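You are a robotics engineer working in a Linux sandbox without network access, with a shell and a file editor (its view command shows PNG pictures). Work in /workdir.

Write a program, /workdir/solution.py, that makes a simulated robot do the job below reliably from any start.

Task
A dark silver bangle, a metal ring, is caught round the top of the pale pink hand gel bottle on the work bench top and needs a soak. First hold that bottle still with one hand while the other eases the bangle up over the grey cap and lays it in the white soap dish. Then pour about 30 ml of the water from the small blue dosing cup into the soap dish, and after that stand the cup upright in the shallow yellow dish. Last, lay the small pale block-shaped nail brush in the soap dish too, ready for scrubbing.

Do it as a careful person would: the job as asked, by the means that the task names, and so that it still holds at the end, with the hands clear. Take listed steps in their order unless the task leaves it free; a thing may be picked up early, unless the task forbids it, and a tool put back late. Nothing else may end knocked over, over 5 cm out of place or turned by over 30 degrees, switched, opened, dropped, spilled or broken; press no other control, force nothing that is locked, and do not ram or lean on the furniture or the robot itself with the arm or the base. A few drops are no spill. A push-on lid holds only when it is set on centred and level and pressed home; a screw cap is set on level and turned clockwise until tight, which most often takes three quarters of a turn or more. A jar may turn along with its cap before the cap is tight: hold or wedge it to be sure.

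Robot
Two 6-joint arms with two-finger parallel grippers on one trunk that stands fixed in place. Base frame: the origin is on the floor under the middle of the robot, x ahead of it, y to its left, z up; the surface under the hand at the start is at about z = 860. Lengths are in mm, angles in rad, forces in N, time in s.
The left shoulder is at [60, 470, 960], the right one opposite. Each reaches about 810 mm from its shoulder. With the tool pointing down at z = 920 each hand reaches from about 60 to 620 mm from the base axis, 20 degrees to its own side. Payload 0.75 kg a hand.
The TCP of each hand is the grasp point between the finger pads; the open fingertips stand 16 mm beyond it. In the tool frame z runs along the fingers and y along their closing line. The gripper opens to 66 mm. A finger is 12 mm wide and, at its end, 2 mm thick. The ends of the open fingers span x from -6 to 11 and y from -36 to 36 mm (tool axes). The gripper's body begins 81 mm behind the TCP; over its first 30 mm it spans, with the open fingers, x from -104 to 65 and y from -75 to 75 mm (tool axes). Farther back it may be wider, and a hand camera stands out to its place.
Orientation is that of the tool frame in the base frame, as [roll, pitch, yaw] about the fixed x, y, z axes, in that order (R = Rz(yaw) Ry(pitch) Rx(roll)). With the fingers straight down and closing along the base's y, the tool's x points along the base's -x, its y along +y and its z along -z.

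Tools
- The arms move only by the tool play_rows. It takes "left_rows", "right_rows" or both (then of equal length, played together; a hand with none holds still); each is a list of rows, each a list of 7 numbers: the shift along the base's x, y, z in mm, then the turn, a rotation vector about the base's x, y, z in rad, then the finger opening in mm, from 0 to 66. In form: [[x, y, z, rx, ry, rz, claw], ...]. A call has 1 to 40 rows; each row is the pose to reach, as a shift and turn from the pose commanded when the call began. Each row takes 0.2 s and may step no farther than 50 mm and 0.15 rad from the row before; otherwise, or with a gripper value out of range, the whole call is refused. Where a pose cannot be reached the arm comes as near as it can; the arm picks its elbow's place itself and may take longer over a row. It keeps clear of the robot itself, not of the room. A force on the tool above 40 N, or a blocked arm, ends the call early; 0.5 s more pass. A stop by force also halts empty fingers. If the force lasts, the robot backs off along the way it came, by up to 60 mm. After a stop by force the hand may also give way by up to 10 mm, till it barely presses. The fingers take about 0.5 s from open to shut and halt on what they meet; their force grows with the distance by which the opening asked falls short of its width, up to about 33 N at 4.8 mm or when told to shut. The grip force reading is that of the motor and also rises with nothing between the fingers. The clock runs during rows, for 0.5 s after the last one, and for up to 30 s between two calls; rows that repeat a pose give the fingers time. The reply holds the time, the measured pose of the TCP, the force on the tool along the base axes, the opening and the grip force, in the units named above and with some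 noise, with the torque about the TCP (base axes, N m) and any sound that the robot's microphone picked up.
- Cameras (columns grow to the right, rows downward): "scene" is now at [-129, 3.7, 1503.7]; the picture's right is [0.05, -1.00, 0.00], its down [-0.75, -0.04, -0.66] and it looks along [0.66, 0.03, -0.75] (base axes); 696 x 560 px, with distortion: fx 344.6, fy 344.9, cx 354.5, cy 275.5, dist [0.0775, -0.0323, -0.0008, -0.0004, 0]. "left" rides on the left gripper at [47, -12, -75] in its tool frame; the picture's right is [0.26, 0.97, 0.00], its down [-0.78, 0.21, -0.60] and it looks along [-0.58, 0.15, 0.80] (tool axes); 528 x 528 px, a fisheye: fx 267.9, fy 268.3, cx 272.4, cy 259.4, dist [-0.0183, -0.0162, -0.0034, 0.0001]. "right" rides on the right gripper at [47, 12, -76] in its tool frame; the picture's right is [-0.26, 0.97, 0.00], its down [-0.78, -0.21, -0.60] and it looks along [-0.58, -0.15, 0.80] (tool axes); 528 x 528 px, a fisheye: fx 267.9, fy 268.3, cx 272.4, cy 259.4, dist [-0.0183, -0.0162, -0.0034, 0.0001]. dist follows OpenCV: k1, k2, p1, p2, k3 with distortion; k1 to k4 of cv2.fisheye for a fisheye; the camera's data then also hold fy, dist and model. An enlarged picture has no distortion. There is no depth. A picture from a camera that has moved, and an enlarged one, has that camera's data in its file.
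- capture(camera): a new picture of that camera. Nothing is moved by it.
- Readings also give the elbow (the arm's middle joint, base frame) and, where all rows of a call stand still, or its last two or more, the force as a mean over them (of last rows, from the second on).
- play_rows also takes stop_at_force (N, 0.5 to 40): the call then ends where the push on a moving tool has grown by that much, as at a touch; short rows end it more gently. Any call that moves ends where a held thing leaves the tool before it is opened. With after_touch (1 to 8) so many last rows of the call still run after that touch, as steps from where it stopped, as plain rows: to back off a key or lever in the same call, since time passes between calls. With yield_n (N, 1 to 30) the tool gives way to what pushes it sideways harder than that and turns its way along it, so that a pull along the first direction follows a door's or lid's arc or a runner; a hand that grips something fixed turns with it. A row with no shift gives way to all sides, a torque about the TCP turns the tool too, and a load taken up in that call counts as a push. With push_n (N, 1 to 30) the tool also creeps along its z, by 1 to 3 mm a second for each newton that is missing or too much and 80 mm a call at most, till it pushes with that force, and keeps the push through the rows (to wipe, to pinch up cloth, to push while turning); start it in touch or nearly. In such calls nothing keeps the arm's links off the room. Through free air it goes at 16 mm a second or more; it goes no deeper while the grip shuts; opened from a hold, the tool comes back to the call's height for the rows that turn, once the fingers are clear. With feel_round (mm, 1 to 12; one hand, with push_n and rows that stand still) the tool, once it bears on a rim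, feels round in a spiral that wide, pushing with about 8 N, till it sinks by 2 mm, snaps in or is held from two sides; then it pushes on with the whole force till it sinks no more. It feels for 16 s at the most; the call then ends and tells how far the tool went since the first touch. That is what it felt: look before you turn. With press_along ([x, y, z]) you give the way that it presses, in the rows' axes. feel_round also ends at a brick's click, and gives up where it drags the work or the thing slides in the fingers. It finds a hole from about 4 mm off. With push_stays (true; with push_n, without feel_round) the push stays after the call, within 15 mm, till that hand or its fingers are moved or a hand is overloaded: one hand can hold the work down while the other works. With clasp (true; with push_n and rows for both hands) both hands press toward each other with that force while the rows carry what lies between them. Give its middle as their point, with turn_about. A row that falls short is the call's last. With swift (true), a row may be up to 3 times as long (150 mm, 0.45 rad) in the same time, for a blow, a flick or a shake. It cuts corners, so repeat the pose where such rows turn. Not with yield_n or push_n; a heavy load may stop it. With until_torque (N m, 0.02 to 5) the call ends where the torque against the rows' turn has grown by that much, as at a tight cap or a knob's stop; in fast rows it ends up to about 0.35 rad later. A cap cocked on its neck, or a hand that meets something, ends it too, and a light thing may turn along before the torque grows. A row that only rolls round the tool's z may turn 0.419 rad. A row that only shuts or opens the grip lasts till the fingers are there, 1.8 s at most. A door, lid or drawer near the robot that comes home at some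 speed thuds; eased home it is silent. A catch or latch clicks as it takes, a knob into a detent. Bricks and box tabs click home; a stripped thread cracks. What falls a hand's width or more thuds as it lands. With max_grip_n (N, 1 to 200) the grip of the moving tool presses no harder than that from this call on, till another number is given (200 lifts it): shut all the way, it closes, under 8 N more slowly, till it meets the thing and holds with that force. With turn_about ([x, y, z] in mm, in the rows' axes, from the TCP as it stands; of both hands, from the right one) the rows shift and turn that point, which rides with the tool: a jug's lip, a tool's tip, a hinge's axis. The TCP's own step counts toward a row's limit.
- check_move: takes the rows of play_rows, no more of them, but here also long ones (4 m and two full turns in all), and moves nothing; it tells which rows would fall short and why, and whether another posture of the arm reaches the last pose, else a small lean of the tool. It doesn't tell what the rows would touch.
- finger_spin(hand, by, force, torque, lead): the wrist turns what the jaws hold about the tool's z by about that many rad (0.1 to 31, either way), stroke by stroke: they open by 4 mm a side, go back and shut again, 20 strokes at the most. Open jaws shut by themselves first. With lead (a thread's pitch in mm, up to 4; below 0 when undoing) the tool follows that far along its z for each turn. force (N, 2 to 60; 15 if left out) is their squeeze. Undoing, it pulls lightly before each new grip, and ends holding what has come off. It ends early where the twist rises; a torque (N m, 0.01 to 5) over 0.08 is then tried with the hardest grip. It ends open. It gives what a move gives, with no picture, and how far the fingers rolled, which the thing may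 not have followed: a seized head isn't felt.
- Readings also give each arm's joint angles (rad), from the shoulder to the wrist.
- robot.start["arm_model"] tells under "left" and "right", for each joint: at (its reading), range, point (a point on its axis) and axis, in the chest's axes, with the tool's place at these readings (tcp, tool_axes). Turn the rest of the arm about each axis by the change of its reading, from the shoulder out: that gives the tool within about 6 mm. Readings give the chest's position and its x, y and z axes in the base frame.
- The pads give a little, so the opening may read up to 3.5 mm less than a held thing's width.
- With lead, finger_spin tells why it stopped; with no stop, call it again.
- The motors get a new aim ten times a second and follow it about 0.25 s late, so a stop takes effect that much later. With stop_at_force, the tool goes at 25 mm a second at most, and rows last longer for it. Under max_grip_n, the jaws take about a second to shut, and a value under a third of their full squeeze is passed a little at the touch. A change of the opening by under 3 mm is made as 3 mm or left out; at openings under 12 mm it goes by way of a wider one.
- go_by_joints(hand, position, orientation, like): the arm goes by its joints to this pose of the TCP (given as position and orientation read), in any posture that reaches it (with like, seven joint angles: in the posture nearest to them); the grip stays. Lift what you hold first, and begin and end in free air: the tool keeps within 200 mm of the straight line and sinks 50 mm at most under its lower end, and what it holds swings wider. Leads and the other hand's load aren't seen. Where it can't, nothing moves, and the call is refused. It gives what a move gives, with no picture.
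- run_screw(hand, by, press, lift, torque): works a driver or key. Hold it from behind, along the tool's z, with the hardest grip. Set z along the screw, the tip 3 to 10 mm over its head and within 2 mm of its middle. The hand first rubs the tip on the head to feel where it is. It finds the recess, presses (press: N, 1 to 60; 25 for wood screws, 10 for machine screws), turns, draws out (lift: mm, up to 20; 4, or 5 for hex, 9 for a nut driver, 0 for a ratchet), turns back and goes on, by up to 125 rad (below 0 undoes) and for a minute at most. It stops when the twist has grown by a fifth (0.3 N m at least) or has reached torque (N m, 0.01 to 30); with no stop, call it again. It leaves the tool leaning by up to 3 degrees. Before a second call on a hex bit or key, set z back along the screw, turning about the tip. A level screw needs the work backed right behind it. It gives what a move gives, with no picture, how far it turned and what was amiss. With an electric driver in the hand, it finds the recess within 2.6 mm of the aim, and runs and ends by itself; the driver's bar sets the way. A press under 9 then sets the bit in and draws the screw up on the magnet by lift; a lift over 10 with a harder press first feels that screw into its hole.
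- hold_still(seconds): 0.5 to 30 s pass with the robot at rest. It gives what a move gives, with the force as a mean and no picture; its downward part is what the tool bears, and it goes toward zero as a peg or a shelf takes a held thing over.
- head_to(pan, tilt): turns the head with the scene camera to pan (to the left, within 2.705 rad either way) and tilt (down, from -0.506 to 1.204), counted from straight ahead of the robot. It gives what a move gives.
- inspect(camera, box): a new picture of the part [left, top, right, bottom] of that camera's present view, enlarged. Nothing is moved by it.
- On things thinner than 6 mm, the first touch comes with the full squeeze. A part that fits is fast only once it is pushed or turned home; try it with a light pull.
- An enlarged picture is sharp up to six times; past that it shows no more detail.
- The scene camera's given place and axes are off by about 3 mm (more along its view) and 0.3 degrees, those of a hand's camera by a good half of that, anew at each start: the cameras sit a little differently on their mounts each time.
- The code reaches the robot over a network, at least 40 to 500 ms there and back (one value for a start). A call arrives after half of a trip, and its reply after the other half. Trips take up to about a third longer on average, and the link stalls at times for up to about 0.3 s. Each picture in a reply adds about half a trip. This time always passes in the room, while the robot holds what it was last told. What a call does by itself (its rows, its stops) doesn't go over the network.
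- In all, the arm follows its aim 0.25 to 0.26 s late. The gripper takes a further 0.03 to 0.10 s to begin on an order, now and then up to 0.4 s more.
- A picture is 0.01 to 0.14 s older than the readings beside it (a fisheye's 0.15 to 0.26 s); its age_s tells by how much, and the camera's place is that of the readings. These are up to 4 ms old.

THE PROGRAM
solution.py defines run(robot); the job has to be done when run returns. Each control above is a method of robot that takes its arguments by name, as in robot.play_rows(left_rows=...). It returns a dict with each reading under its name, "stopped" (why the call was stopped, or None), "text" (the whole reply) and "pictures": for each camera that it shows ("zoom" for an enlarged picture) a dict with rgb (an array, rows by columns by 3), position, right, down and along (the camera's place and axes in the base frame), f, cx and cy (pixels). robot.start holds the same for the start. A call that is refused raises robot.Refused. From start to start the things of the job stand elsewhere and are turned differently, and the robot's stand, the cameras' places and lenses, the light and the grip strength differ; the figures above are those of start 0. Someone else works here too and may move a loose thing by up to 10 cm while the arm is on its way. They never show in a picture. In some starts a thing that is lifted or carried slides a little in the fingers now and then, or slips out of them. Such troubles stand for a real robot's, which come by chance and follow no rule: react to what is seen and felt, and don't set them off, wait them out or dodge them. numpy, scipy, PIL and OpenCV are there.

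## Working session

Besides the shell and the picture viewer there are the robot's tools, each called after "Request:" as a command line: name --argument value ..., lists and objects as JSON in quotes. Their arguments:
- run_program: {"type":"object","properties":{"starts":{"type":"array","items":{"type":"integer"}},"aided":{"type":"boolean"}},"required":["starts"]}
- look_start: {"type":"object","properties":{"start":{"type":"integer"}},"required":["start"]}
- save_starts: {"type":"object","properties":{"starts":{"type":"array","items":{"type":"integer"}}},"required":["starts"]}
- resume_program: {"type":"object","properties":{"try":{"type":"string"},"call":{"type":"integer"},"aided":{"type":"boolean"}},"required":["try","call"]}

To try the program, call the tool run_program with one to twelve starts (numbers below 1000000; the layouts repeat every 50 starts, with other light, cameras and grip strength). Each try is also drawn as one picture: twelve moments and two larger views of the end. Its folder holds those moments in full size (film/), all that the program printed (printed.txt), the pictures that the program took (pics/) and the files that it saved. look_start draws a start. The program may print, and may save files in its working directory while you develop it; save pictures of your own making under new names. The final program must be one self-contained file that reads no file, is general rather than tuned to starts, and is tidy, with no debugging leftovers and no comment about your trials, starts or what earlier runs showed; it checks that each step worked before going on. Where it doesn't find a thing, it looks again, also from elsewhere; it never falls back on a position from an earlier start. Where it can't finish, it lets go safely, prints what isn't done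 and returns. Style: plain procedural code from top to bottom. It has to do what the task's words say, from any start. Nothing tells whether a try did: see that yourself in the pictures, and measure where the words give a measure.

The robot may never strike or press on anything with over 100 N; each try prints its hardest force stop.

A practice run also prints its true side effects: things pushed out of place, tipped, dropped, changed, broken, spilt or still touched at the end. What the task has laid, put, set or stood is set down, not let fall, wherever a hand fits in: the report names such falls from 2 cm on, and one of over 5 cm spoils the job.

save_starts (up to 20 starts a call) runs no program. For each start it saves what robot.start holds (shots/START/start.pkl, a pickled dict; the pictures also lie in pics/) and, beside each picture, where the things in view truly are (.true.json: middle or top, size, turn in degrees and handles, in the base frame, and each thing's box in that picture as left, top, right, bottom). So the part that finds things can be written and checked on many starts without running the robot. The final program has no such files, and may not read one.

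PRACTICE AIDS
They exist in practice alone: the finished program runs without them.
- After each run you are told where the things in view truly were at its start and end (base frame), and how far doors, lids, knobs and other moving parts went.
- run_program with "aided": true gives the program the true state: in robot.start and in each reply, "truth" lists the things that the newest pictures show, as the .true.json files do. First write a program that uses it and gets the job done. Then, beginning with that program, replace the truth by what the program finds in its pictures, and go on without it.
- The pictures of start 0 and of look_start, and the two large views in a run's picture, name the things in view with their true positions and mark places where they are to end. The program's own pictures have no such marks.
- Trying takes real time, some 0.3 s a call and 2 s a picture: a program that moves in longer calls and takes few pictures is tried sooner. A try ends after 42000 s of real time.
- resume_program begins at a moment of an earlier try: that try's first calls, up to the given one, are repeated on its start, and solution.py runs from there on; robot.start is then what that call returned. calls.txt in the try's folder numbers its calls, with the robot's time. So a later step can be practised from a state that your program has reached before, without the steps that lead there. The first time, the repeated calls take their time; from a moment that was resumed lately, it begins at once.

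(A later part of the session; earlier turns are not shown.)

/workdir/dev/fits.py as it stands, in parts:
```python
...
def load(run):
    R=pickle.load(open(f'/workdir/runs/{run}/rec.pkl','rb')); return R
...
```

Request:
run_program --starts '[200,202,205,207,209,210,211,212,220,226,227,229]' --aided true

```text
start 200: the program ran to its end; ended at 233 s after 120 calls; force stops 0; side effects: none; picture: runs/013_start200/film.png
truly, at the start (base frame, mm): hand gel bottle middle [440.0, -150.0, 926.0], turned 90.0 degrees; silver bangle middle [440.0, -150.0, 955.0], turned 90.0 degrees; soap dish top [391.0, 39.0, 865.0], turned -10.0 degrees; dosing cup middle [464.0, 169.0, 888.0], turned -3.0 degrees; soap dish middle [391.0, 39.0, 883.0], turned -10.0 degrees; coin dish top [331.0, 188.0, 863.0], turned -151.0 degrees; nail brush middle [325.0, -62.0, 866.0], turned -158.0 degrees; hand gel bottle cap middle [440.0, -150.0, 988.0], turned 90.0 degrees; coin dish middle [331.0, 188.0, 870.0], turned -151.0 degrees; rechargeable battery middle [550.0, -170.0, 885.0], turned 90.0 degrees; rechargeable battery middle [570.0, -120.0, 885.0], turned 90.0 degrees; rechargeable battery middle [570.0, -220.0, 885.0], turned 90.0 degrees; measuring jug middle [600.0, 100.0, 932.0], turned -170.0 degrees; rechargeable battery middle [550.0, -270.0, 885.0], turned 90.0 degrees; folded glasses middle [560.0, 290.0, 881.0], turned -98.0 degrees; rechargeable battery middle [570.0, -320.0, 885.0], turned 90.0 degrees
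truly, at the end (base frame, mm): hand gel bottle middle [442.0, -148.0, 927.0], turned 90.0 degrees; silver bangle middle [390.0, 41.0, 872.0], turned 149.0 degrees; soap dish top [391.0, 39.0, 865.0], turned -10.0 degrees; dosing cup middle [330.0, 188.0, 892.0], turned -7.0 degrees; soap dish middle [391.0, 39.0, 883.0], turned -10.0 degrees; coin dish top [331.0, 188.0, 863.0], turned -151.0 degrees; nail brush middle [385.0, 42.0, 877.0], turned 178.0 degrees; alarm test button middle [603.0, -412.0, 937.0], slid to -0.0 (shut 0.0, open 3.0); hand gel bottle cap middle [442.0, -148.0, 989.0], turned 90.0 degrees; refill pot middle [580.0, -560.0, 900.0], turned 90.0 degrees; alarm battery cover middle [657.0, -488.0, 965.0], turned to 165.0 degrees (shut 0.0, open 165.0); carbon monoxide alarm middle [602.0, -430.0, 899.0], turned -100.0 degrees; travel pot middle [560.0, -645.0, 892.0], turned 90.0 degrees; coin dish middle [331.0, 188.0, 870.0], turned -151.0 degrees; rechargeable battery middle [570.0, -320.0, 885.0], turned 90.0 degrees; folded glasses middle [560.0, 290.0, 881.0], turned -98.0 degrees
truly, parts that move: alarm test button slides from 0 (shut) to 3 (open) mm: -0 at the start, -0 to -0 on the way, -0 at the end; alarm battery cover turns from 0 (shut) to 165 (open) degrees: 165 at the start, 165 to 165 on the way, 165 at the end; dental drawer slides from 0 (shut) to 350 (open) mm: 0 at the start, 0 to 0 on the way, 0 at the end; ultrasonic start button slides from 0 (shut) to 3 (open) mm: -0 at the start, -0 to -0 on the way, -0 at the end
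0 INJECT ('drop', 'bangle', 'ease_off_bottle', 0.3)
229 Done, with 30 ml poured.

start 202: the program ran to its end; ended at 311 s after 159 calls; force stops 0; side effects: none; picture: runs/013_start202/film.png
truly, at the start (base frame, mm): hand gel bottle middle [440.0, -200.0, 926.0], turned 90.0 degrees; silver bangle middle [440.0, -200.0, 955.0], turned 90.0 degrees; soap dish top [444.0, 87.0, 865.0], turned 88.0 degrees; dosing cup middle [329.0, 177.0, 888.0], turned -158.0 degrees; soap dish middle [444.0, 87.0, 883.0], turned 88.0 degrees; coin dish top [291.0, 14.0, 863.0], turned 135.0 degrees; nail brush middle [326.0, -247.0, 866.0], turned -92.0 degrees; hand gel bottle cap middle [440.0, -200.0, 988.0], turned 90.0 degrees; coin dish middle [291.0, 14.0, 870.0], turned 135.0 degrees; rechargeable battery middle [550.0, -220.0, 885.0], turned 90.0 degrees; rechargeable battery middle [570.0, -170.0, 885.0], turned 90.0 degrees; rechargeable battery middle [570.0, -270.0, 885.0], turned 90.0 degrees; rechargeable battery middle [550.0, -320.0, 885.0], turned 90.0 degrees; measuring jug middle [600.0, 50.0, 932.0], turned -170.0 degrees; folded glasses middle [560.0, 240.0, 881.0], turned -98.0 degrees; rechargeable battery middle [570.0, -370.0, 885.0], turned 90.0 degrees
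truly, at the end (base frame, mm): hand gel bottle middle [442.0, -199.0, 927.0], turned 90.0 degrees; soap dish top [444.0, 87.0, 865.0], turned 88.0 degrees; dosing cup middle [288.0, 12.0, 892.0], turned 138.0 degrees; soap dish middle [444.0, 87.0, 883.0], turned 88.0 degrees; coin dish top [291.0, 14.0, 863.0], turned 135.0 degrees; nail brush middle [447.0, 87.0, 882.0], turned -120.0 degrees; hand gel bottle cap middle [442.0, -199.0, 989.0], turned 90.0 degrees; alarm test button middle [603.0, -462.0, 937.0], slid to -0.0 (shut 0.0, open 3.0); rechargeable battery middle [570.0, -370.0, 885.0], turned 90.0 degrees; carbon monoxide alarm middle [601.0, -481.0, 899.0], turned -100.0 degrees; rechargeable battery middle [550.0, -320.0, 885.0], turned 90.0 degrees; refill pot middle [580.0, -610.0, 900.0], turned 90.0 degrees; alarm battery cover middle [657.0, -539.0, 965.0], turned to 165.0 degrees (shut 0.0, open 165.0); travel pot middle [560.0, -695.0, 892.0], turned 90.0 degrees; rechargeable battery middle [570.0, -270.0, 885.0], turned 90.0 degrees; folded glasses middle [560.0, 240.0, 881.0], turned -98.0 degrees
truly, parts that move: alarm test button slides from 0 (shut) to 3 (open) mm: -0 at the start, -0 to -0 on the way, -0 at the end; alarm battery cover turns from 0 (shut) to 165 (open) degrees: 165 at the start, 165 to 165 on the way, 165 at the end; tester contact slides from 0 (shut) to 2 (open) mm: -0 at the start, -0 to -0 on the way, -0 at the end; dental drawer slides from 0 (shut) to 350 (open) mm: 0 at the start, 0 to 0 on the way, 0 at the end; pegs drawer slides from 0 (shut) to 350 (open) mm: 0 at the start, 0 to 0 on the way, 0 at the end; ultrasonic start button slides from 0 (shut) to 3 (open) mm: -0 at the start, -0 to -0 on the way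, -0 at the end
0 INJECT ('drop', 'bangle', 'lay_in_soap_dish/rise', 0.05)
66 Setback: the bangle has slipped out of the fingers
104 Setback: the bangle is not found
309 Done, with 31 ml poured.

start 205: the program ran to its end; ended at 234 s after 143 calls; force stops 0; side effects: none; picture: runs/013_start205/film.png
truly, at the start (base frame, mm): hand gel bottle middle [440.0, -150.0, 926.0], turned 90.0 degrees; silver bangle middle [440.0, -150.0, 955.0], turned 90.0 degrees; soap dish top [360.0, 39.0, 865.0], turned -158.0 degrees; dosing cup middle [456.0, 210.0, 888.0], turned 76.0 degrees; soap dish middle [360.0, 39.0, 883.0], turned -158.0 degrees; coin dish top [341.0, 206.0, 863.0], turned 34.0 degrees; nail brush middle [348.0, -109.0, 866.0], turned 83.0 degrees; hand gel bottle cap middle [440.0, -150.0, 988.0], turned 90.0 degrees; coin dish middle [341.0, 206.0, 870.0], turned 34.0 degrees; folded glasses middle [560.0, 290.0, 881.0], turned -98.0 degrees; measuring jug middle [600.0, 100.0, 932.0], turned -170.0 degrees; rechargeable battery middle [570.0, -120.0, 885.0], turned 90.0 degrees; rechargeable battery middle [570.0, -220.0, 885.0], turned 90.0 degrees; rechargeable battery middle [550.0, -270.0, 885.0], turned 90.0 degrees; gum shield middle [663.0, 206.0, 867.0], turned 110.0 degrees; rechargeable battery middle [570.0, -320.0, 885.0], turned 90.0 degrees
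truly, at the end (base frame, mm): hand gel bottle middle [444.0, -149.0, 927.0], turned 90.0 degrees; soap dish top [360.0, 40.0, 865.0], turned -159.0 degrees; dosing cup middle [335.0, 208.0, 892.0], turned 65.0 degrees; soap dish middle [360.0, 40.0, 883.0], turned -159.0 degrees; coin dish top [341.0, 206.0, 863.0], turned 34.0 degrees; nail brush middle [357.0, 40.0, 883.0], turned 78.0 degrees; alarm test button middle [603.0, -412.0, 937.0], slid to -0.0 (shut 0.0, open 3.0); refill pot middle [580.0, -560.0, 900.0], turned 90.0 degrees; hand gel bottle cap middle [444.0, -149.0, 989.0], turned 90.0 degrees; alarm battery cover middle [657.0, -488.0, 965.0], turned to 165.0 degrees (shut 0.0, open 165.0); coin dish middle [341.0, 206.0, 870.0], turned 34.0 degrees; carbon monoxide alarm middle [602.0, -430.0, 899.0], turned -100.0 degrees; travel pot middle [560.0, -645.0, 892.0], turned 90.0 degrees; rechargeable battery middle [570.0, -320.0, 885.0], turned 90.0 degrees; folded glasses middle [560.0, 290.0, 881.0], turned -98.0 degrees; rechargeable battery middle [550.0, -270.0, 885.0], turned 90.0 degrees
truly, parts that move: alarm test button slides from 0 (shut) to 3 (open) mm: -0 at the start, -0 to -0 on the way, -0 at the end; alarm battery cover turns from 0 (shut) to 165 (open) degrees: 165 at the start, 165 to 165 on the way, 165 at the end; dental drawer slides from 0 (shut) to 350 (open) mm: 0 at the start, 0 to 0 on the way, 0 at the end; tester contact slides from 0 (shut) to 2 (open) mm: -0 at the start, -0 to -0 on the way, -0 at the end; ultrasonic start button slides from 0 (shut) to 3 (open) mm: -0 at the start, -0 to -0 on the way, -0 at the end; pegs drawer slides from 0 (shut) to 350 (open) mm: 0 at the start, 0 to 0 on the way, 0 at the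 end; ultrasonic cleaner lid turns from 0 (shut) to 105 (open) degrees: -0 at the start, -0 to -0 on the way, -0 at the end
0 INJECT ('drop', 'bangle', 'lay_in_soap_dish/travel', 0.45)
58 Setback: the bangle has slipped out of the fingers
232 Done, with 30 ml poured.

start 207: the program ran to its end; ended at 295 s after 142 calls; force stops 0; side effects: bangle was dropped, not set down; picture: runs/013_start207/film.png
truly, at the start (base frame, mm): hand gel bottle middle [440.0, -150.0, 926.0], turned 90.0 degrees; silver bangle middle [440.0, -150.0, 955.0], turned 90.0 degrees; soap dish top [440.0, 20.0, 865.0], turned 90.0 degrees; dosing cup middle [428.0, 256.0, 888.0], turned 141.0 degrees; soap dish middle [440.0, 20.0, 883.0], turned 90.0 degrees; coin dish top [306.0, 191.0, 863.0], turned 18.0 degrees; nail brush middle [279.0, -91.0, 866.0], turned 157.0 degrees; hand gel bottle cap middle [440.0, -150.0, 988.0], turned 90.0 degrees; coin dish middle [306.0, 191.0, 870.0], turned 18.0 degrees; measuring jug middle [600.0, 100.0, 932.0], turned -170.0 degrees; folded glasses middle [560.0, 290.0, 881.0], turned -98.0 degrees; rechargeable battery middle [550.0, -170.0, 885.0], turned 90.0 degrees; rechargeable battery middle [570.0, -120.0, 885.0], turned 90.0 degrees; rechargeable battery middle [570.0, -220.0, 885.0], turned 90.0 degrees; rechargeable battery middle [550.0, -270.0, 885.0], turned 90.0 degrees; gum shield middle [663.0, 206.0, 867.0], turned 110.0 degrees
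truly, at the end (base frame, mm): hand gel bottle middle [442.0, -149.0, 927.0], turned 90.0 degrees; soap dish top [440.0, 21.0, 865.0], turned 90.0 degrees; dosing cup middle [306.0, 189.0, 892.0], turned 108.0 degrees; soap dish middle [440.0, 21.0, 883.0], turned 90.0 degrees; coin dish top [306.0, 191.0, 863.0], turned 18.0 degrees; nail brush middle [445.0, 21.0, 877.0], turned 163.0 degrees; alarm test button middle [603.0, -412.0, 937.0], slid to -0.0 (shut 0.0, open 3.0); refill pot middle [580.0, -560.0, 900.0], turned 90.0 degrees; hand gel bottle cap middle [442.0, -149.0, 989.0], turned 90.0 degrees; carbon monoxide alarm middle [602.0, -430.0, 899.0], turned -100.0 degrees; alarm battery cover middle [657.0, -488.0, 965.0], turned to 165.0 degrees (shut 0.0, open 165.0); travel pot middle [560.0, -645.0, 892.0], turned 90.0 degrees; rechargeable battery middle [570.0, -320.0, 885.0], turned 90.0 degrees; coin dish middle [306.0, 191.0, 870.0], turned 18.0 degrees; folded glasses middle [560.0, 290.0, 881.0], turned -98.0 degrees; rechargeable battery middle [550.0, -270.0, 885.0], turned 90.0 degrees
truly, parts that move: alarm battery cover turns from 0 (shut) to 165 (open) degrees: 165 at the start, 165 to 165 on the way, 165 at the end; alarm test button slides from 0 (shut) to 3 (open) mm: -0 at the start, -0 to -0 on the way, -0 at the end; tester contact slides from 0 (shut) to 2 (open) mm: -0 at the start, -0 to -0 on the way, -0 at the end; dental drawer slides from 0 (shut) to 350 (open) mm: 0 at the start, 0 to 0 on the way, 0 at the end; pegs drawer slides from 0 (shut) to 350 (open) mm: 0 at the start, 0 to 0 on the way, 0 at the end; ultrasonic start button slides from 0 (shut) to 3 (open) mm: -0 at the start, -0 to -0 on the way, -0 at the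 end
0 INJECT ('drop', 'bangle', 'lay_in_soap_dish', 0.3)
74 Setback: the bangle has slipped out of the fingers
216 Setback: the left hand does not see the brush where it was
291 Done, with 30 ml poured.

start 209: the program ran to its end; ended at 385 s after 193 calls; force stops 0; side effects: flosspick was dropped, not set down; picture: runs/013_start209/film.png
truly, at the start (base frame, mm): hand gel bottle middle [440.0, -200.0, 926.0], turned 90.0 degrees; silver bangle middle [440.0, -200.0, 955.0], turned 90.0 degrees; soap dish top [424.0, -61.0, 865.0], turned -95.0 degrees; dosing cup middle [431.0, 178.0, 888.0], turned 113.0 degrees; soap dish middle [424.0, -61.0, 883.0], turned -95.0 degrees; coin dish top [321.0, 123.0, 863.0], turned 16.0 degrees; nail brush middle [310.0, -103.0, 866.0], turned -34.0 degrees; hand gel bottle cap middle [440.0, -200.0, 988.0], turned 90.0 degrees; coin dish middle [321.0, 123.0, 870.0], turned 16.0 degrees; rechargeable battery middle [550.0, -220.0, 885.0], turned 90.0 degrees; rechargeable battery middle [570.0, -170.0, 885.0], turned 90.0 degrees; rechargeable battery middle [570.0, -270.0, 885.0], turned 90.0 degrees; rechargeable battery middle [550.0, -320.0, 885.0], turned 90.0 degrees; measuring jug middle [600.0, 50.0, 932.0], turned -170.0 degrees; folded glasses middle [560.0, 240.0, 881.0], turned -98.0 degrees; rechargeable battery middle [570.0, -370.0, 885.0], turned 90.0 degrees
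truly, at the end (base frame, mm): hand gel bottle middle [444.0, -200.0, 927.0], turned 89.0 degrees; soap dish top [424.0, -61.0, 865.0], turned -95.0 degrees; dosing cup middle [317.0, 125.0, 892.0], turned 97.0 degrees; soap dish middle [424.0, -61.0, 883.0], turned -95.0 degrees; coin dish top [321.0, 123.0, 863.0], turned 16.0 degrees; nail brush middle [318.0, -128.0, 866.0], turned -105.0 degrees; hand gel bottle cap middle [444.0, -200.0, 989.0], turned 89.0 degrees; alarm test button middle [603.0, -462.0, 937.0], slid to -0.0 (shut 0.0, open 3.0); rechargeable battery middle [570.0, -370.0, 885.0], turned 90.0 degrees; carbon monoxide alarm middle [601.0, -481.0, 899.0], turned -100.0 degrees; rechargeable battery middle [550.0, -320.0, 885.0], turned 90.0 degrees; refill pot middle [580.0, -610.0, 900.0], turned 90.0 degrees; alarm battery cover middle [657.0, -539.0, 965.0], turned to 165.0 degrees (shut 0.0, open 165.0); rechargeable battery middle [570.0, -270.0, 885.0], turned 90.0 degrees; travel pot middle [560.0, -695.0, 892.0], turned 90.0 degrees; rechargeable battery middle [550.0, -220.0, 885.0], turned 90.0 degrees
truly, parts that move: alarm test button slides from 0 (shut) to 3 (open) mm: -0 at the start, -0 to -0 on the way, -0 at the end; alarm battery cover turns from 0 (shut) to 165 (open) degrees: 165 at the start, 165 to 165 on the way, 165 at the end; dental drawer slides from 0 (shut) to 350 (open) mm: 0 at the start, 0 to 0 on the way, 0 at the end; tester contact slides from 0 (shut) to 2 (open) mm: -0 at the start, -0 to -0 on the way, -0 at the end; alarm battery contact slides from 0 (shut) to 2 (open) mm: -0 at the start, -0 to -0 on the way, -0 at the end; ultrasonic start button slides from 0 (shut) to 3 (open) mm: -0 at the start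, -0 to -0 on the way, -0 at the end; pegs drawer slides from 0 (shut) to 350 (open) mm: 0 at the start, 0 to 0 on the way, 0 at the end; tester probe arm turns from 0 (shut) to 105 (open) degrees: 100 at the start, 100 to 100 on the way, 100 at the end
0 INJECT ('drop', 'brush', 'take_brush', 0.9)
188 Setback: the right hand does not see the brush where it was
229 Setback: the brush has slipped out of the fingers
260 Setback: the brush has slipped out of the fingers
294 Setback: the brush has slipped out of the fingers
385 Setback: the brush is not found
385 Not done: laying the brush in the soap dish

start 210: the program ran to its end; ended at 493 s after 223 calls; force stops 0; side effects: flosspick was dropped, not set down; picture: runs/013_start210/film.png
truly, at the start (base frame, mm): hand gel bottle middle [490.0, -100.0, 926.0], turned 90.0 degrees; silver bangle middle [490.0, -100.0, 955.0], turned 90.0 degrees; soap dish top [461.0, 65.0, 865.0], turned -2.0 degrees; dosing cup middle [509.0, 310.0, 888.0], turned 44.0 degrees; soap dish middle [461.0, 65.0, 883.0], turned -2.0 degrees; coin dish top [344.0, 238.0, 863.0], turned -180.0 degrees; nail brush middle [334.0, -137.0, 866.0], turned -106.0 degrees; coin dish middle [344.0, 238.0, 870.0], turned -180.0 degrees; soda cup middle [620.0, -690.0, 900.0], turned 90.0 degrees; hand gel bottle cap middle [490.0, -100.0, 988.0], turned 90.0 degrees; travel pot middle [610.0, -595.0, 892.0], turned 90.0 degrees; refill pot middle [630.0, -510.0, 900.0], turned 90.0 degrees; measuring jug middle [650.0, 150.0, 932.0], turned -170.0 degrees; folded glasses middle [610.0, 340.0, 881.0], turned -98.0 degrees; kitchen scale middle [655.0, -870.0, 869.0], turned 0.0 degrees
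truly, at the end (base frame, mm): hand gel bottle middle [492.0, -100.0, 927.0], turned 90.0 degrees; soap dish top [461.0, 65.0, 865.0], turned -2.0 degrees; dosing cup middle [343.0, 239.0, 892.0], turned 13.0 degrees; soap dish middle [461.0, 65.0, 883.0], turned -2.0 degrees; coin dish top [344.0, 238.0, 863.0], turned -180.0 degrees; nail brush middle [306.0, 19.0, 866.0], turned -20.0 degrees; coin dish middle [344.0, 238.0, 870.0], turned -180.0 degrees; refill pot middle [630.0, -510.0, 900.0], turned 90.0 degrees; travel pot middle [610.0, -595.0, 892.0], turned 90.0 degrees; alarm test button middle [653.0, -362.0, 937.0], slid to -0.0 (shut 0.0, open 3.0); folded glasses middle [610.0, 340.0, 881.0], turned -98.0 degrees
truly, parts that move: alarm test button slides from 0 (shut) to 3 (open) mm: -0 at the start, -0 to -0 on the way, -0 at the end; alarm battery cover turns from 0 (shut) to 165 (open) degrees: 165 at the start, 165 to 165 on the way, 165 at the end; tester probe arm turns from 0 (shut) to 105 (open) degrees: 100 at the start, 100 to 100 on the way, 100 at the end; dental drawer slides from 0 (shut) to 350 (open) mm: 0 at the start, 0 to 0 on the way, 0 at the end; tester contact slides from 0 (shut) to 2 (open) mm: -0 at the start, -0 to -0 on the way, -0 at the end; ultrasonic start button slides from 0 (shut) to 3 (open) mm: -0 at the start, -0 to -0 on the way, -0 at the end; pegs drawer slides from 0 (shut) to 350 (open) mm: 0 at the start, 0 to 0 on the way, 0 at the end; ultrasonic cleaner lid turns from 0 (shut) to 105 (open) degrees: -0 at the start, -0 to -0 on the way, -0 at the end
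0 INJECT ('drop', 'brush', 'lay_in_soap_dish/travel', 0.4)
196 Setback: the brush has slipped out of the fingers
271 Setback: the brush is not found
345 Setback: the brush is not found
420 Setback: the brush is not found
493 Setback: the brush is not found
493 Not done: laying the brush in the soap dish

start 211: the program ran to its end; ended at 227 s after 118 calls; force stops 0; side effects: none; picture: runs/013_start211/film.png
truly, at the start (base frame, mm): hand gel bottle middle [390.0, -150.0, 926.0], turned 90.0 degrees; silver bangle middle [390.0, -150.0, 955.0], turned 90.0 degrees; soap dish top [368.0, -18.0, 865.0], turned -158.0 degrees; dosing cup middle [337.0, 224.0, 888.0], turned -3.0 degrees; soap dish middle [368.0, -18.0, 883.0], turned -158.0 degrees; coin dish top [275.0, 132.0, 863.0], turned -5.0 degrees; nail brush middle [258.0, -46.0, 866.0], turned 58.0 degrees; hand gel bottle cap middle [390.0, -150.0, 988.0], turned 90.0 degrees; coin dish middle [275.0, 132.0, 870.0], turned -5.0 degrees; measuring jug middle [550.0, 100.0, 932.0], turned -170.0 degrees; folded glasses middle [510.0, 290.0, 881.0], turned -98.0 degrees; rechargeable battery middle [500.0, -170.0, 885.0], turned 90.0 degrees; rechargeable battery middle [520.0, -120.0, 885.0], turned 90.0 degrees; rechargeable battery middle [520.0, -220.0, 885.0], turned 90.0 degrees; rechargeable battery middle [500.0, -270.0, 885.0], turned 90.0 degrees; gum shield middle [613.0, 206.0, 867.0], turned 110.0 degrees
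truly, at the end (base frame, mm): hand gel bottle middle [393.0, -149.0, 927.0], turned 90.0 degrees; silver bangle middle [366.0, -17.0, 872.0], turned 129.0 degrees; soap dish top [366.0, -17.0, 865.0], turned -159.0 degrees; dosing cup middle [274.0, 131.0, 892.0], turned -10.0 degrees; soap dish middle [366.0, -17.0, 883.0], turned -159.0 degrees; coin dish top [275.0, 132.0, 863.0], turned -5.0 degrees; nail brush middle [367.0, -16.0, 883.0], turned 61.0 degrees; alarm test button middle [553.0, -412.0, 937.0], slid to -0.0 (shut 0.0, open 3.0); refill pot middle [530.0, -560.0, 900.0], turned 90.0 degrees; alarm battery cover middle [607.0, -489.0, 965.0], turned to 165.0 degrees (shut 0.0, open 165.0); carbon monoxide alarm middle [551.0, -431.0, 899.0], turned -100.0 degrees; travel pot middle [510.0, -645.0, 892.0], turned 90.0 degrees; hand gel bottle cap middle [393.0, -149.0, 989.0], turned 90.0 degrees; rechargeable battery middle [520.0, -320.0, 885.0], turned 90.0 degrees; rechargeable battery middle [500.0, -270.0, 885.0], turned 90.0 degrees; folded glasses middle [510.0, 290.0, 881.0], turned -98.0 degrees
truly, parts that move: alarm test button slides from 0 (shut) to 3 (open) mm: -0 at the start, -0 to -0 on the way, -0 at the end; alarm battery cover turns from 0 (shut) to 165 (open) degrees: 165 at the start, 165 to 165 on the way, 165 at the end; dental drawer slides from 0 (shut) to 350 (open) mm: 0 at the start, 0 to 0 on the way, 0 at the end; pegs drawer slides from 0 (shut) to 350 (open) mm: 0 at the start, 0 to 0 on the way, 0 at the end; ultrasonic start button slides from 0 (shut) to 3 (open) mm: -0 at the start, -0 to -0 on the way, -0 at the end
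0 INJECT ('drop', 'cup', 'take_cup', 0.4)
224 Done, with 31 ml poured.

start 212: the program ran to its end; ended at 269 s after 135 calls; force stops 0; side effects: spilled 5 ml or g; something was spilt; picture: runs/013_start212/film.png
truly, at the start (base frame, mm): hand gel bottle middle [440.0, -150.0, 926.0], turned 90.0 degrees; silver bangle middle [440.0, -150.0, 955.0], turned 90.0 degrees; soap dish top [437.0, 7.0, 865.0], turned 95.0 degrees; dosing cup middle [463.0, 161.0, 888.0], turned -99.0 degrees; soap dish middle [437.0, 7.0, 883.0], turned 95.0 degrees; coin dish top [334.0, 159.0, 863.0], turned 14.0 degrees; nail brush middle [307.0, 44.0, 866.0], turned 152.0 degrees; hand gel bottle cap middle [440.0, -150.0, 988.0], turned 90.0 degrees; coin dish middle [334.0, 159.0, 870.0], turned 14.0 degrees; rechargeable battery middle [570.0, -120.0, 885.0], turned 90.0 degrees; rechargeable battery middle [570.0, -220.0, 885.0], turned 90.0 degrees; rechargeable battery middle [550.0, -270.0, 885.0], turned 90.0 degrees; measuring jug middle [600.0, 100.0, 932.0], turned -170.0 degrees; folded glasses middle [560.0, 290.0, 881.0], turned -98.0 degrees; rechargeable battery middle [570.0, -320.0, 885.0], turned 90.0 degrees
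truly, at the end (base frame, mm): hand gel bottle middle [442.0, -149.0, 927.0], turned 90.0 degrees; soap dish top [437.0, 7.0, 865.0], turned 95.0 degrees; dosing cup middle [332.0, 160.0, 892.0], turned -144.0 degrees; soap dish middle [437.0, 7.0, 883.0], turned 95.0 degrees; coin dish top [334.0, 159.0, 863.0], turned 14.0 degrees; nail brush middle [438.0, 1.0, 882.0], turned -173.0 degrees; alarm test button middle [603.0, -412.0, 937.0], slid to -0.0 (shut 0.0, open 3.0); refill pot middle [580.0, -560.0, 900.0], turned 90.0 degrees; hand gel bottle cap middle [442.0, -149.0, 989.0], turned 90.0 degrees; carbon monoxide alarm middle [601.0, -431.0, 899.0], turned -100.0 degrees; alarm battery cover middle [657.0, -489.0, 965.0], turned to 165.0 degrees (shut 0.0, open 165.0); alarm battery contact middle [650.0, -481.0, 949.0], slid to -0.0 (shut 0.0, open 2.0); travel pot middle [560.0, -645.0, 892.0], turned 90.0 degrees; rechargeable battery middle [570.0, -320.0, 885.0], turned 90.0 degrees; rechargeable battery middle [550.0, -270.0, 885.0], turned 90.0 degrees; folded glasses middle [560.0, 290.0, 881.0], turned -98.0 degrees
truly, parts that move: alarm test button slides from 0 (shut) to 3 (open) mm: -0 at the start, -0 to -0 on the way, -0 at the end; alarm battery cover turns from 0 (shut) to 165 (open) degrees: 165 at the start, 165 to 165 on the way, 165 at the end; tester probe arm turns from 0 (shut) to 105 (open) degrees: 100 at the start, 100 to 100 on the way, 100 at the end; dental drawer slides from 0 (shut) to 350 (open) mm: 0 at the start, 0 to 0 on the way, 0 at the end; alarm battery contact slides from 0 (shut) to 2 (open) mm: -0 at the start, -0 to -0 on the way, -0 at the end; ultrasonic start button slides from 0 (shut) to 3 (open) mm: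 -0 at the start, -0 to -0 on the way, -0 at the end
0 INJECT ('drop', 'cup', 'stand_cup', 0.9)
171 Setback: the cup has slipped out of the fingers
195 Setback: the left hand does not see the brush where it was
267 Done, with 29 ml poured.

start 220: the program ran to its end; ended at 219 s after 122 calls; force stops 0; side effects: none; picture: runs/013_start220/film.png
truly, at the start (base frame, mm): hand gel bottle middle [440.0, -100.0, 926.0], turned 90.0 degrees; silver bangle middle [440.0, -100.0, 955.0], turned 90.0 degrees; soap dish top [426.0, 73.0, 865.0], turned -10.0 degrees; dosing cup middle [357.0, 309.0, 888.0], turned 66.0 degrees; soap dish middle [426.0, 73.0, 883.0], turned -10.0 degrees; coin dish top [440.0, 198.0, 863.0], turned -90.0 degrees; nail brush middle [261.0, -58.0, 866.0], turned -117.0 degrees; hand gel bottle cap middle [440.0, -100.0, 988.0], turned 90.0 degrees; coin dish middle [440.0, 198.0, 870.0], turned -90.0 degrees; measuring jug middle [600.0, 150.0, 932.0], turned -170.0 degrees; rechargeable battery middle [570.0, -70.0, 885.0], turned 90.0 degrees; rechargeable battery middle [570.0, -170.0, 885.0], turned 90.0 degrees; folded glasses middle [560.0, 340.0, 881.0], turned -98.0 degrees; rechargeable battery middle [550.0, -220.0, 885.0], turned 90.0 degrees; rechargeable battery middle [570.0, -270.0, 885.0], turned 90.0 degrees; gum shield middle [663.0, 256.0, 867.0], turned 110.0 degrees
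truly, at the end (base frame, mm): hand gel bottle middle [439.0, -101.0, 927.0], turned 90.0 degrees; silver bangle middle [428.0, 73.0, 872.0], turned 126.0 degrees; soap dish top [426.0, 73.0, 865.0], turned -10.0 degrees; dosing cup middle [438.0, 198.0, 892.0], turned 81.0 degrees; soap dish middle [426.0, 73.0, 883.0], turned -10.0 degrees; coin dish top [440.0, 198.0, 863.0], turned -90.0 degrees; nail brush middle [424.0, 72.0, 883.0], turned -107.0 degrees; refill pot middle [580.0, -510.0, 900.0], turned 90.0 degrees; alarm test button middle [603.0, -362.0, 937.0], slid to -0.0 (shut 0.0, open 3.0); travel pot middle [560.0, -595.0, 892.0], turned 90.0 degrees; folded glasses middle [560.0, 340.0, 881.0], turned -98.0 degrees; alarm battery cover middle [657.0, -439.0, 965.0], turned to 165.0 degrees (shut 0.0, open 165.0); carbon monoxide alarm middle [601.0, -381.0, 899.0], turned -100.0 degrees; coin dish middle [440.0, 198.0, 870.0], turned -90.0 degrees; soda cup middle [570.0, -690.0, 900.0], turned 90.0 degrees; hand gel bottle cap middle [439.0, -101.0, 989.0], turned 90.0 degrees
truly, parts that move: alarm test button slides from 0 (shut) to 3 (open) mm: -0 at the start, -0 to -0 on the way, -0 at the end; alarm battery cover turns from 0 (shut) to 165 (open) degrees: 165 at the start, 165 to 165 on the way, 165 at the end; tester probe arm turns from 0 (shut) to 105 (open) degrees: 100 at the start, 100 to 100 on the way, 100 at the end; dental drawer slides from 0 (shut) to 350 (open) mm: 0 at the start, 0 to 0 on the way, 0 at the end; ultrasonic start button slides from 0 (shut) to 3 (open) mm: -0 at the start, -0 to -0 on the way, -0 at the end; pegs drawer slides from 0 (shut) to 350 (open) mm: 0 at the start, 0 to 0 on the way, 0 at the end
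0 INJECT ('blind', ('cup', 'brush'))
218 Done, with 30 ml poured.

start 226: the program ran to its end; ended at 651 s after 176 calls; force stops 0; side effects: none; picture: runs/013_start226/film.png
truly, at the start (base frame, mm): hand gel bottle middle [490.0, -100.0, 926.0], turned 90.0 degrees; silver bangle middle [490.0, -100.0, 955.0], turned 90.0 degrees; soap dish top [483.0, 49.0, 865.0], turned -1.0 degrees; dosing cup middle [436.0, 265.0, 888.0], turned -179.0 degrees; soap dish middle [483.0, 49.0, 883.0], turned -1.0 degrees; coin dish top [367.0, 155.0, 863.0], turned -87.0 degrees; nail brush middle [339.0, -115.0, 866.0], turned -50.0 degrees; coin dish middle [367.0, 155.0, 870.0], turned -87.0 degrees; hand gel bottle cap middle [490.0, -100.0, 988.0], turned 90.0 degrees; soda cup middle [620.0, -690.0, 900.0], turned 90.0 degrees; travel pot middle [610.0, -595.0, 892.0], turned 90.0 degrees; measuring jug middle [650.0, 150.0, 932.0], turned -170.0 degrees; folded glasses middle [610.0, 340.0, 881.0], turned -98.0 degrees; refill pot middle [630.0, -510.0, 900.0], turned 90.0 degrees; kitchen scale middle [655.0, -870.0, 869.0], turned 0.0 degrees; rechargeable battery middle [620.0, -70.0, 885.0], turned 90.0 degrees
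truly, at the end (base frame, mm): hand gel bottle middle [490.0, -100.0, 926.0], turned 90.0 degrees; silver bangle middle [490.0, -100.0, 955.0], turned 90.0 degrees; soap dish top [483.0, 49.0, 865.0], turned -1.0 degrees; dosing cup middle [436.0, 265.0, 888.0], turned -179.0 degrees; soap dish middle [483.0, 49.0, 883.0], turned -1.0 degrees; coin dish top [367.0, 155.0, 863.0], turned -87.0 degrees; nail brush middle [339.0, -115.0, 866.0], turned -50.0 degrees; refill pot middle [630.0, -510.0, 900.0], turned 90.0 degrees; travel pot middle [610.0, -595.0, 892.0], turned 90.0 degrees; alarm test button middle [653.0, -362.0, 937.0], slid to -0.0 (shut 0.0, open 3.0); folded glasses middle [610.0, 340.0, 881.0], turned -98.0 degrees; coin dish middle [367.0, 155.0, 870.0], turned -87.0 degrees
truly, parts that move: alarm test button slides from 0 (shut) to 3 (open) mm: -0 at the start, -0 to -0 on the way, -0 at the end; ultrasonic start button slides from 0 (shut) to 3 (open) mm: -0 at the start, -0 to -0 on the way, -0 at the end; dental drawer slides from 0 (shut) to 350 (open) mm: 0 at the start, 0 to 0 on the way, 0 at the end; alarm battery cover turns from 0 (shut) to 165 (open) degrees: 165 at the start, 165 to 165 on the way, 165 at the end
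0 INJECT ('blind', ('bottle', 'soap dish', 'yellow dish'))
147 Setback: the soap dish is not found
296 Setback: the soap dish is not found
344 Setback: the bottle is not found
498 Setback: the soap dish is not found
651 Setback: the soap dish is not found
651 Not done: laying the bangle in the soap dish; pouring the water; standing the cup in the yellow dish; laying the brush in the soap dish

start 227: the program ran to its end; ended at 193 s after 86 calls; force stops 0; side effects: dosecup tipped; spilled 45 ml or g; something was spilt; picture: runs/013_start227/film.png
truly, at the start (base frame, mm): hand gel bottle middle [390.0, -100.0, 926.0], turned 90.0 degrees; silver bangle middle [390.0, -100.0, 955.0], turned 90.0 degrees; soap dish top [458.0, 6.0, 865.0], turned -11.0 degrees; dosing cup middle [410.0, 304.0, 888.0], turned 57.0 degrees; soap dish middle [458.0, 6.0, 883.0], turned -11.0 degrees; coin dish top [241.0, 178.0, 863.0], turned -162.0 degrees; nail brush middle [309.0, 58.0, 866.0], turned -74.0 degrees; hand gel bottle cap middle [390.0, -100.0, 988.0], turned 90.0 degrees; coin dish middle [241.0, 178.0, 870.0], turned -162.0 degrees; rechargeable battery middle [500.0, -120.0, 885.0], turned 90.0 degrees; measuring jug middle [550.0, 150.0, 932.0], turned -170.0 degrees; rechargeable battery middle [520.0, -70.0, 885.0], turned 90.0 degrees; rechargeable battery middle [520.0, -170.0, 885.0], turned 90.0 degrees; folded glasses middle [510.0, 340.0, 881.0], turned -98.0 degrees; rechargeable battery middle [500.0, -220.0, 885.0], turned 90.0 degrees; rechargeable battery middle [520.0, -270.0, 885.0], turned 90.0 degrees
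truly, at the end (base frame, mm): hand gel bottle middle [391.0, -99.0, 927.0], turned 90.0 degrees; silver bangle middle [457.0, 7.0, 872.0], turned 93.0 degrees; soap dish top [458.0, 6.0, 865.0], turned -11.0 degrees; dosing cup middle [273.0, -146.0, 884.0], turned 22.0 degrees; soap dish middle [458.0, 6.0, 883.0], turned -11.0 degrees; coin dish top [241.0, 178.0, 863.0], turned -162.0 degrees; nail brush middle [309.0, 58.0, 866.0], turned -74.0 degrees; refill pot middle [530.0, -510.0, 900.0], turned 90.0 degrees; alarm test button middle [553.0, -362.0, 937.0], slid to -0.0 (shut 0.0, open 3.0); travel pot middle [510.0, -595.0, 892.0], turned 90.0 degrees; alarm battery cover middle [607.0, -439.0, 965.0], turned to 165.0 degrees (shut 0.0, open 165.0); folded glasses middle [510.0, 340.0, 881.0], turned -98.0 degrees; carbon monoxide alarm middle [551.0, -381.0, 899.0], turned -100.0 degrees; soda cup middle [520.0, -690.0, 900.0], turned 90.0 degrees; rechargeable battery middle [520.0, -270.0, 885.0], turned 90.0 degrees; hand gel bottle cap middle [391.0, -99.0, 989.0], turned 90.0 degrees
truly, parts that move: alarm test button slides from 0 (shut) to 3 (open) mm: -0 at the start, -0 to -0 on the way, -0 at the end; alarm battery cover turns from 0 (shut) to 165 (open) degrees: 165 at the start, 165 to 165 on the way, 165 at the end; dental drawer slides from 0 (shut) to 350 (open) mm: 0 at the start, 0 to 0 on the way, 0 at the end; ultrasonic start button slides from 0 (shut) to 3 (open) mm: -0 at the start, -0 to -0 on the way, -0 at the end; pegs drawer slides from 0 (shut) to 350 (open) mm: 0 at the start, 0 to 0 on the way, 0 at the end; steriliser button slides from 0 (shut) to 3 (open) mm: -0 at the start, -0 to -0 on the way, -0 at the end
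0 INJECT ('stuck', 'cup')
117 Setback: injected
131 Setback: injected
145 Setback: injected
159 Setback: injected
173 Setback: injected
193 Not done: pouring the water; standing the cup in the yellow dish; laying the brush in the soap dish

start 229: the program ran to its end; ended at 130 s after 60 calls; force stops 0; side effects: none; picture: runs/013_start229/film.png
truly, at the start (base frame, mm): hand gel bottle middle [440.0, -100.0, 926.0], turned 90.0 degrees; silver bangle middle [440.0, -100.0, 955.0], turned 90.0 degrees; soap dish top [342.0, 93.0, 865.0], turned -169.0 degrees; dosing cup middle [477.0, 276.0, 888.0], turned 158.0 degrees; soap dish middle [342.0, 93.0, 883.0], turned -169.0 degrees; coin dish top [359.0, 233.0, 863.0], turned 91.0 degrees; nail brush middle [366.0, -136.0, 866.0], turned -171.0 degrees; hand gel bottle cap middle [440.0, -100.0, 988.0], turned 90.0 degrees; coin dish middle [359.0, 233.0, 870.0], turned 91.0 degrees; measuring jug middle [600.0, 150.0, 932.0], turned -170.0 degrees; rechargeable battery middle [570.0, -70.0, 885.0], turned 90.0 degrees; folded glasses middle [560.0, 340.0, 881.0], turned -98.0 degrees; rechargeable battery middle [550.0, -220.0, 885.0], turned 90.0 degrees; rechargeable battery middle [570.0, -170.0, 885.0], turned 90.0 degrees; rechargeable battery middle [570.0, -270.0, 885.0], turned 90.0 degrees; gum shield middle [663.0, 256.0, 867.0], turned 110.0 degrees
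truly, at the end (base frame, mm): hand gel bottle middle [443.0, -99.0, 927.0], turned 89.0 degrees; silver bangle middle [271.0, 7.0, 865.0], turned 61.0 degrees; soap dish top [342.0, 93.0, 865.0], turned -169.0 degrees; dosing cup middle [477.0, 276.0, 888.0], turned 158.0 degrees; soap dish middle [342.0, 93.0, 883.0], turned -169.0 degrees; coin dish top [359.0, 233.0, 863.0], turned 91.0 degrees; nail brush middle [366.0, -136.0, 866.0], turned -171.0 degrees; refill pot middle [580.0, -510.0, 900.0], turned 90.0 degrees; coin dish middle [359.0, 233.0, 870.0], turned 91.0 degrees; alarm test button middle [603.0, -362.0, 937.0], slid to -0.0 (shut 0.0, open 3.0); travel pot middle [560.0, -595.0, 892.0], turned 90.0 degrees; folded glasses middle [560.0, 340.0, 881.0], turned -98.0 degrees; alarm battery cover middle [657.0, -439.0, 965.0], turned to 165.0 degrees (shut 0.0, open 165.0); carbon monoxide alarm middle [601.0, -381.0, 899.0], turned -100.0 degrees; soda cup middle [570.0, -690.0, 900.0], turned 90.0 degrees; rechargeable battery middle [570.0, -270.0, 885.0], turned 90.0 degrees
truly, parts that move: alarm test button slides from 0 (shut) to 3 (open) mm: -0 at the start, -0 to -0 on the way, -0 at the end; alarm battery cover turns from 0 (shut) to 165 (open) degrees: 165 at the start, 165 to 165 on the way, 165 at the end; dental drawer slides from 0 (shut) to 350 (open) mm: 0 at the start, 0 to 0 on the way, 0 at the end
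0 INJECT ('stuck', 'bangle')
55 Setback: injected
66 Setback: injected
77 Setback: injected
88 Setback: injected
100 Setback: injected
130 Not done: laying the bangle in the soap dish; pouring the water; standing the cup in the yellow dish; laying the brush in the soap dish
```

```bash
cd /workdir && export OMP_NUM_THREADS=1 OPENBLAS_NUM_THREADS=1
tail -22 runs/013_start227/log.txt | grep -v FIT | cut -c1-180; python - <<'E'
import pickle
for s,names in (('227',('dosing cup',)),('209',('nail brush',)),('210',('nail brush',)),('202',('silver bangle',)),('205',('silver bangle',))):
    R=pickle.load(open(f'/workdir/runs/013_start{s}/rec.pkl','rb')); last=None; print(s); out=[]
    for t,c,th in R['truth']:
        for x in th:
            if x['name'] in names and 'centre' in x:
                k=(tuple(x['centre']),x['tilt'],x['yaw'])
                if k!=last: out.append('%.0f#%d %s t%s y%.0f'%(t,c,[int(v) for v in x['centre']],x['tilt'],x['yaw']))
                last=k
    print('  ','; '.join(out[-12:] if s!='202' else out[:16]))
E
ls runs/013_start227/film
```

```text
159.0 #76 move pour_water/pour/travel l to [368.6  16.  200. ] miss(tool) [ 4.1 -1.7  3.2] 1.3deg w 43.7 F [-6.4 16.9 -5.7]
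159.0 #76 PRINT Setback: injected
165.4 #77 move step_back/survey/park/travel l to [430. 420. 250.] miss(tool) [-5.7  0.4 -3.4] 1.2deg w 42.8 F [-9.7 -2.7 -8.2]
165.4 #79 THINGS {'bottle': [388, -99, 0], 'soap dish': [454, 6, 0], 'yellow dish': [237, 176, 0], 'brush': [305, 57, 0], 'bangle': [454, 5, 12]}
165.4 #79 plan pour_water/pour/pouring l cost 2.9 az -10 lean 45 reach 514
165.4 #79 plan pour_water/pour/lookout l cost 3.1 az -10 lean 45 reach 550
173.3 #80 move pour_water/pour/travel l to [471.   34.8 200. ] miss(tool) [ 6.9 -0.2  7.2] 1.5deg w 42.8 F [-11.2  20.   -7.5]
173.3 #80 PRINT Setback: injected
173.3 #80 plan give_up l cost 1.8 az -72 lean 45 reach 557
179.4 #81 move give_up/travel l to [ 260. -140.  200.] miss(tool) [ 0.7 -0.8  1.6] 1.7deg w 42.8 F [-7.8 23.4 -7.3]
184.0 #82 move give_up l to [ 260.  -140.    42.8] miss(tool) [ 4.8  0.2 -3.6] 0.2deg w 42.8 F [ 0.4 -3.1  5.6]
184.9 #83 CLAW give_up/release l 58.8 None -> 58.9 grip 0.1
186.7 #84 move give_up/release l to [246.3 -97.2  80.5] miss(tool) [-3.3  0.3  0.8] 0.3deg w 58.9 F [  4.2 -18.4  -4.2]
186.7 #84 plan give_up/park/rise l cost 0.0 az -72 lean 45 reach 519
188.4 #85 move give_up/park/rise l to [ 247.4 -100.   200. ] miss(tool) [-3.2  1.3  1.1] 0.2deg w 58.9 F [ 2.2 -2.2 -7.9]
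193.4 #86 move give_up/park/travel l to [300. 480. 290.] miss(tool) [ -0.4   0.1 -15.1] 1.0deg w 58.9 F [ -9.4  -1.5 -10.6]
193.4 #86 PRINT Not done: pouring the water; standing the cup in the yellow dish; laying the brush in the soap dish
227
   131#68 [408, 33, 1045] t1 y40; 137#69 [431, 423, 1109] t8 y42; 137#71 [431, 423, 1110] t8 y42; 145#72 [465, 37, 1043] t2 y59; 151#73 [428, 427, 1112] t6 y40; 159#76 [362, 19, 1050] t2 y35; 165#77 [425, 426, 1113] t13 y38; 173#80 [464, 38, 1049] t4 y45; 179#81 [261, -128, 1054] t4 y-19; 184#82 [261, -120, 897] t5 y-18; 185#83 [275, -146, 885] t87 y24; 187#84 [273, -146, 884] t86 y22
209
   1#1 [310, -103, 866] t0 y-34; 188#99 [373, -142, 866] t0 y-34; 223#117 [374, -142, 866] t0 y-24; 224#118 [376, -142, 897] t0 y-25; 225#119 [376, -142, 866] t0 y-24; 258#140 [378, -140, 867] t0 y-16; 260#141 [365, -138, 866] t0 y-13; 289#159 [364, -139, 867] t0 y-13; 291#160 [364, -133, 903] t0 y-13; 294#162 [318, -128, 866] t180 y-105
210
   1#1 [334, -137, 866] t0 y-106; 184#98 [334, -137, 868] t6 y-106; 186#99 [337, -116, 893] t5 y-106; 189#101 [298, -79, 1056] t6 y-106; 191#102 [363, 13, 1057] t4 y-106; 192#103 [306, 19, 867] t178 y-20; 193#104 [306, 19, 866] t180 y-20
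202
   1#1 [440, -200, 955] t0 y90; 34#18 [441, -200, 955] t1 y91; 50#24 [442, -200, 955] t1 y91; 60#29 [442, -199, 1007] t4 y91; 61#30 [440, -200, 1014] t5 y91; 62#31 [444, -204, 956] t15 y87; 63#32 [444, -204, 956] t14 y86; 71#36 [444, -204, 956] t14 y87; 76#37 [445, -204, 956] t18 y86; 88#49 [445, -204, 956] t15 y86; 88#50 [444, -204, 956] t15 y86; 92#51 [444, -203, 956] t13 y86; 96#53 [444, -203, 956] t14 y86; 104#60 [444, -204, 956] t14 y86; 104#61 [444, -204, 956] t14 y87; 104#62 [444, -204, 956] t15 y86
205
   46#27 [444, -150, 956] t2 y92; 49#28 [445, -150, 1010] t1 y91; 51#29 [423, -130, 1054] t1 y91; 53#30 [392, -55, 1049] t12 y122; 55#31 [345, -42, 872] t5 y79; 56#32 [346, -43, 865] t0 y79; 91#59 [348, -45, 865] t0 y82; 93#60 [352, -141, 1051] t0 y82; 96#61 [323, -54, 1035] t24 y100; 100#63 [357, 33, 934] t23 y99; 103#65 [359, 38, 883] t23 y100; 104#66 [360, 40, 872] t3 y98
00_0s.png
01_18s.png
02_30s.png
03_51s.png
04_69s.png
05_86s.png
06_95s.png
07_109s.png
08_131s.png
09_151s.png
10_166s.png
11_193s.png
```

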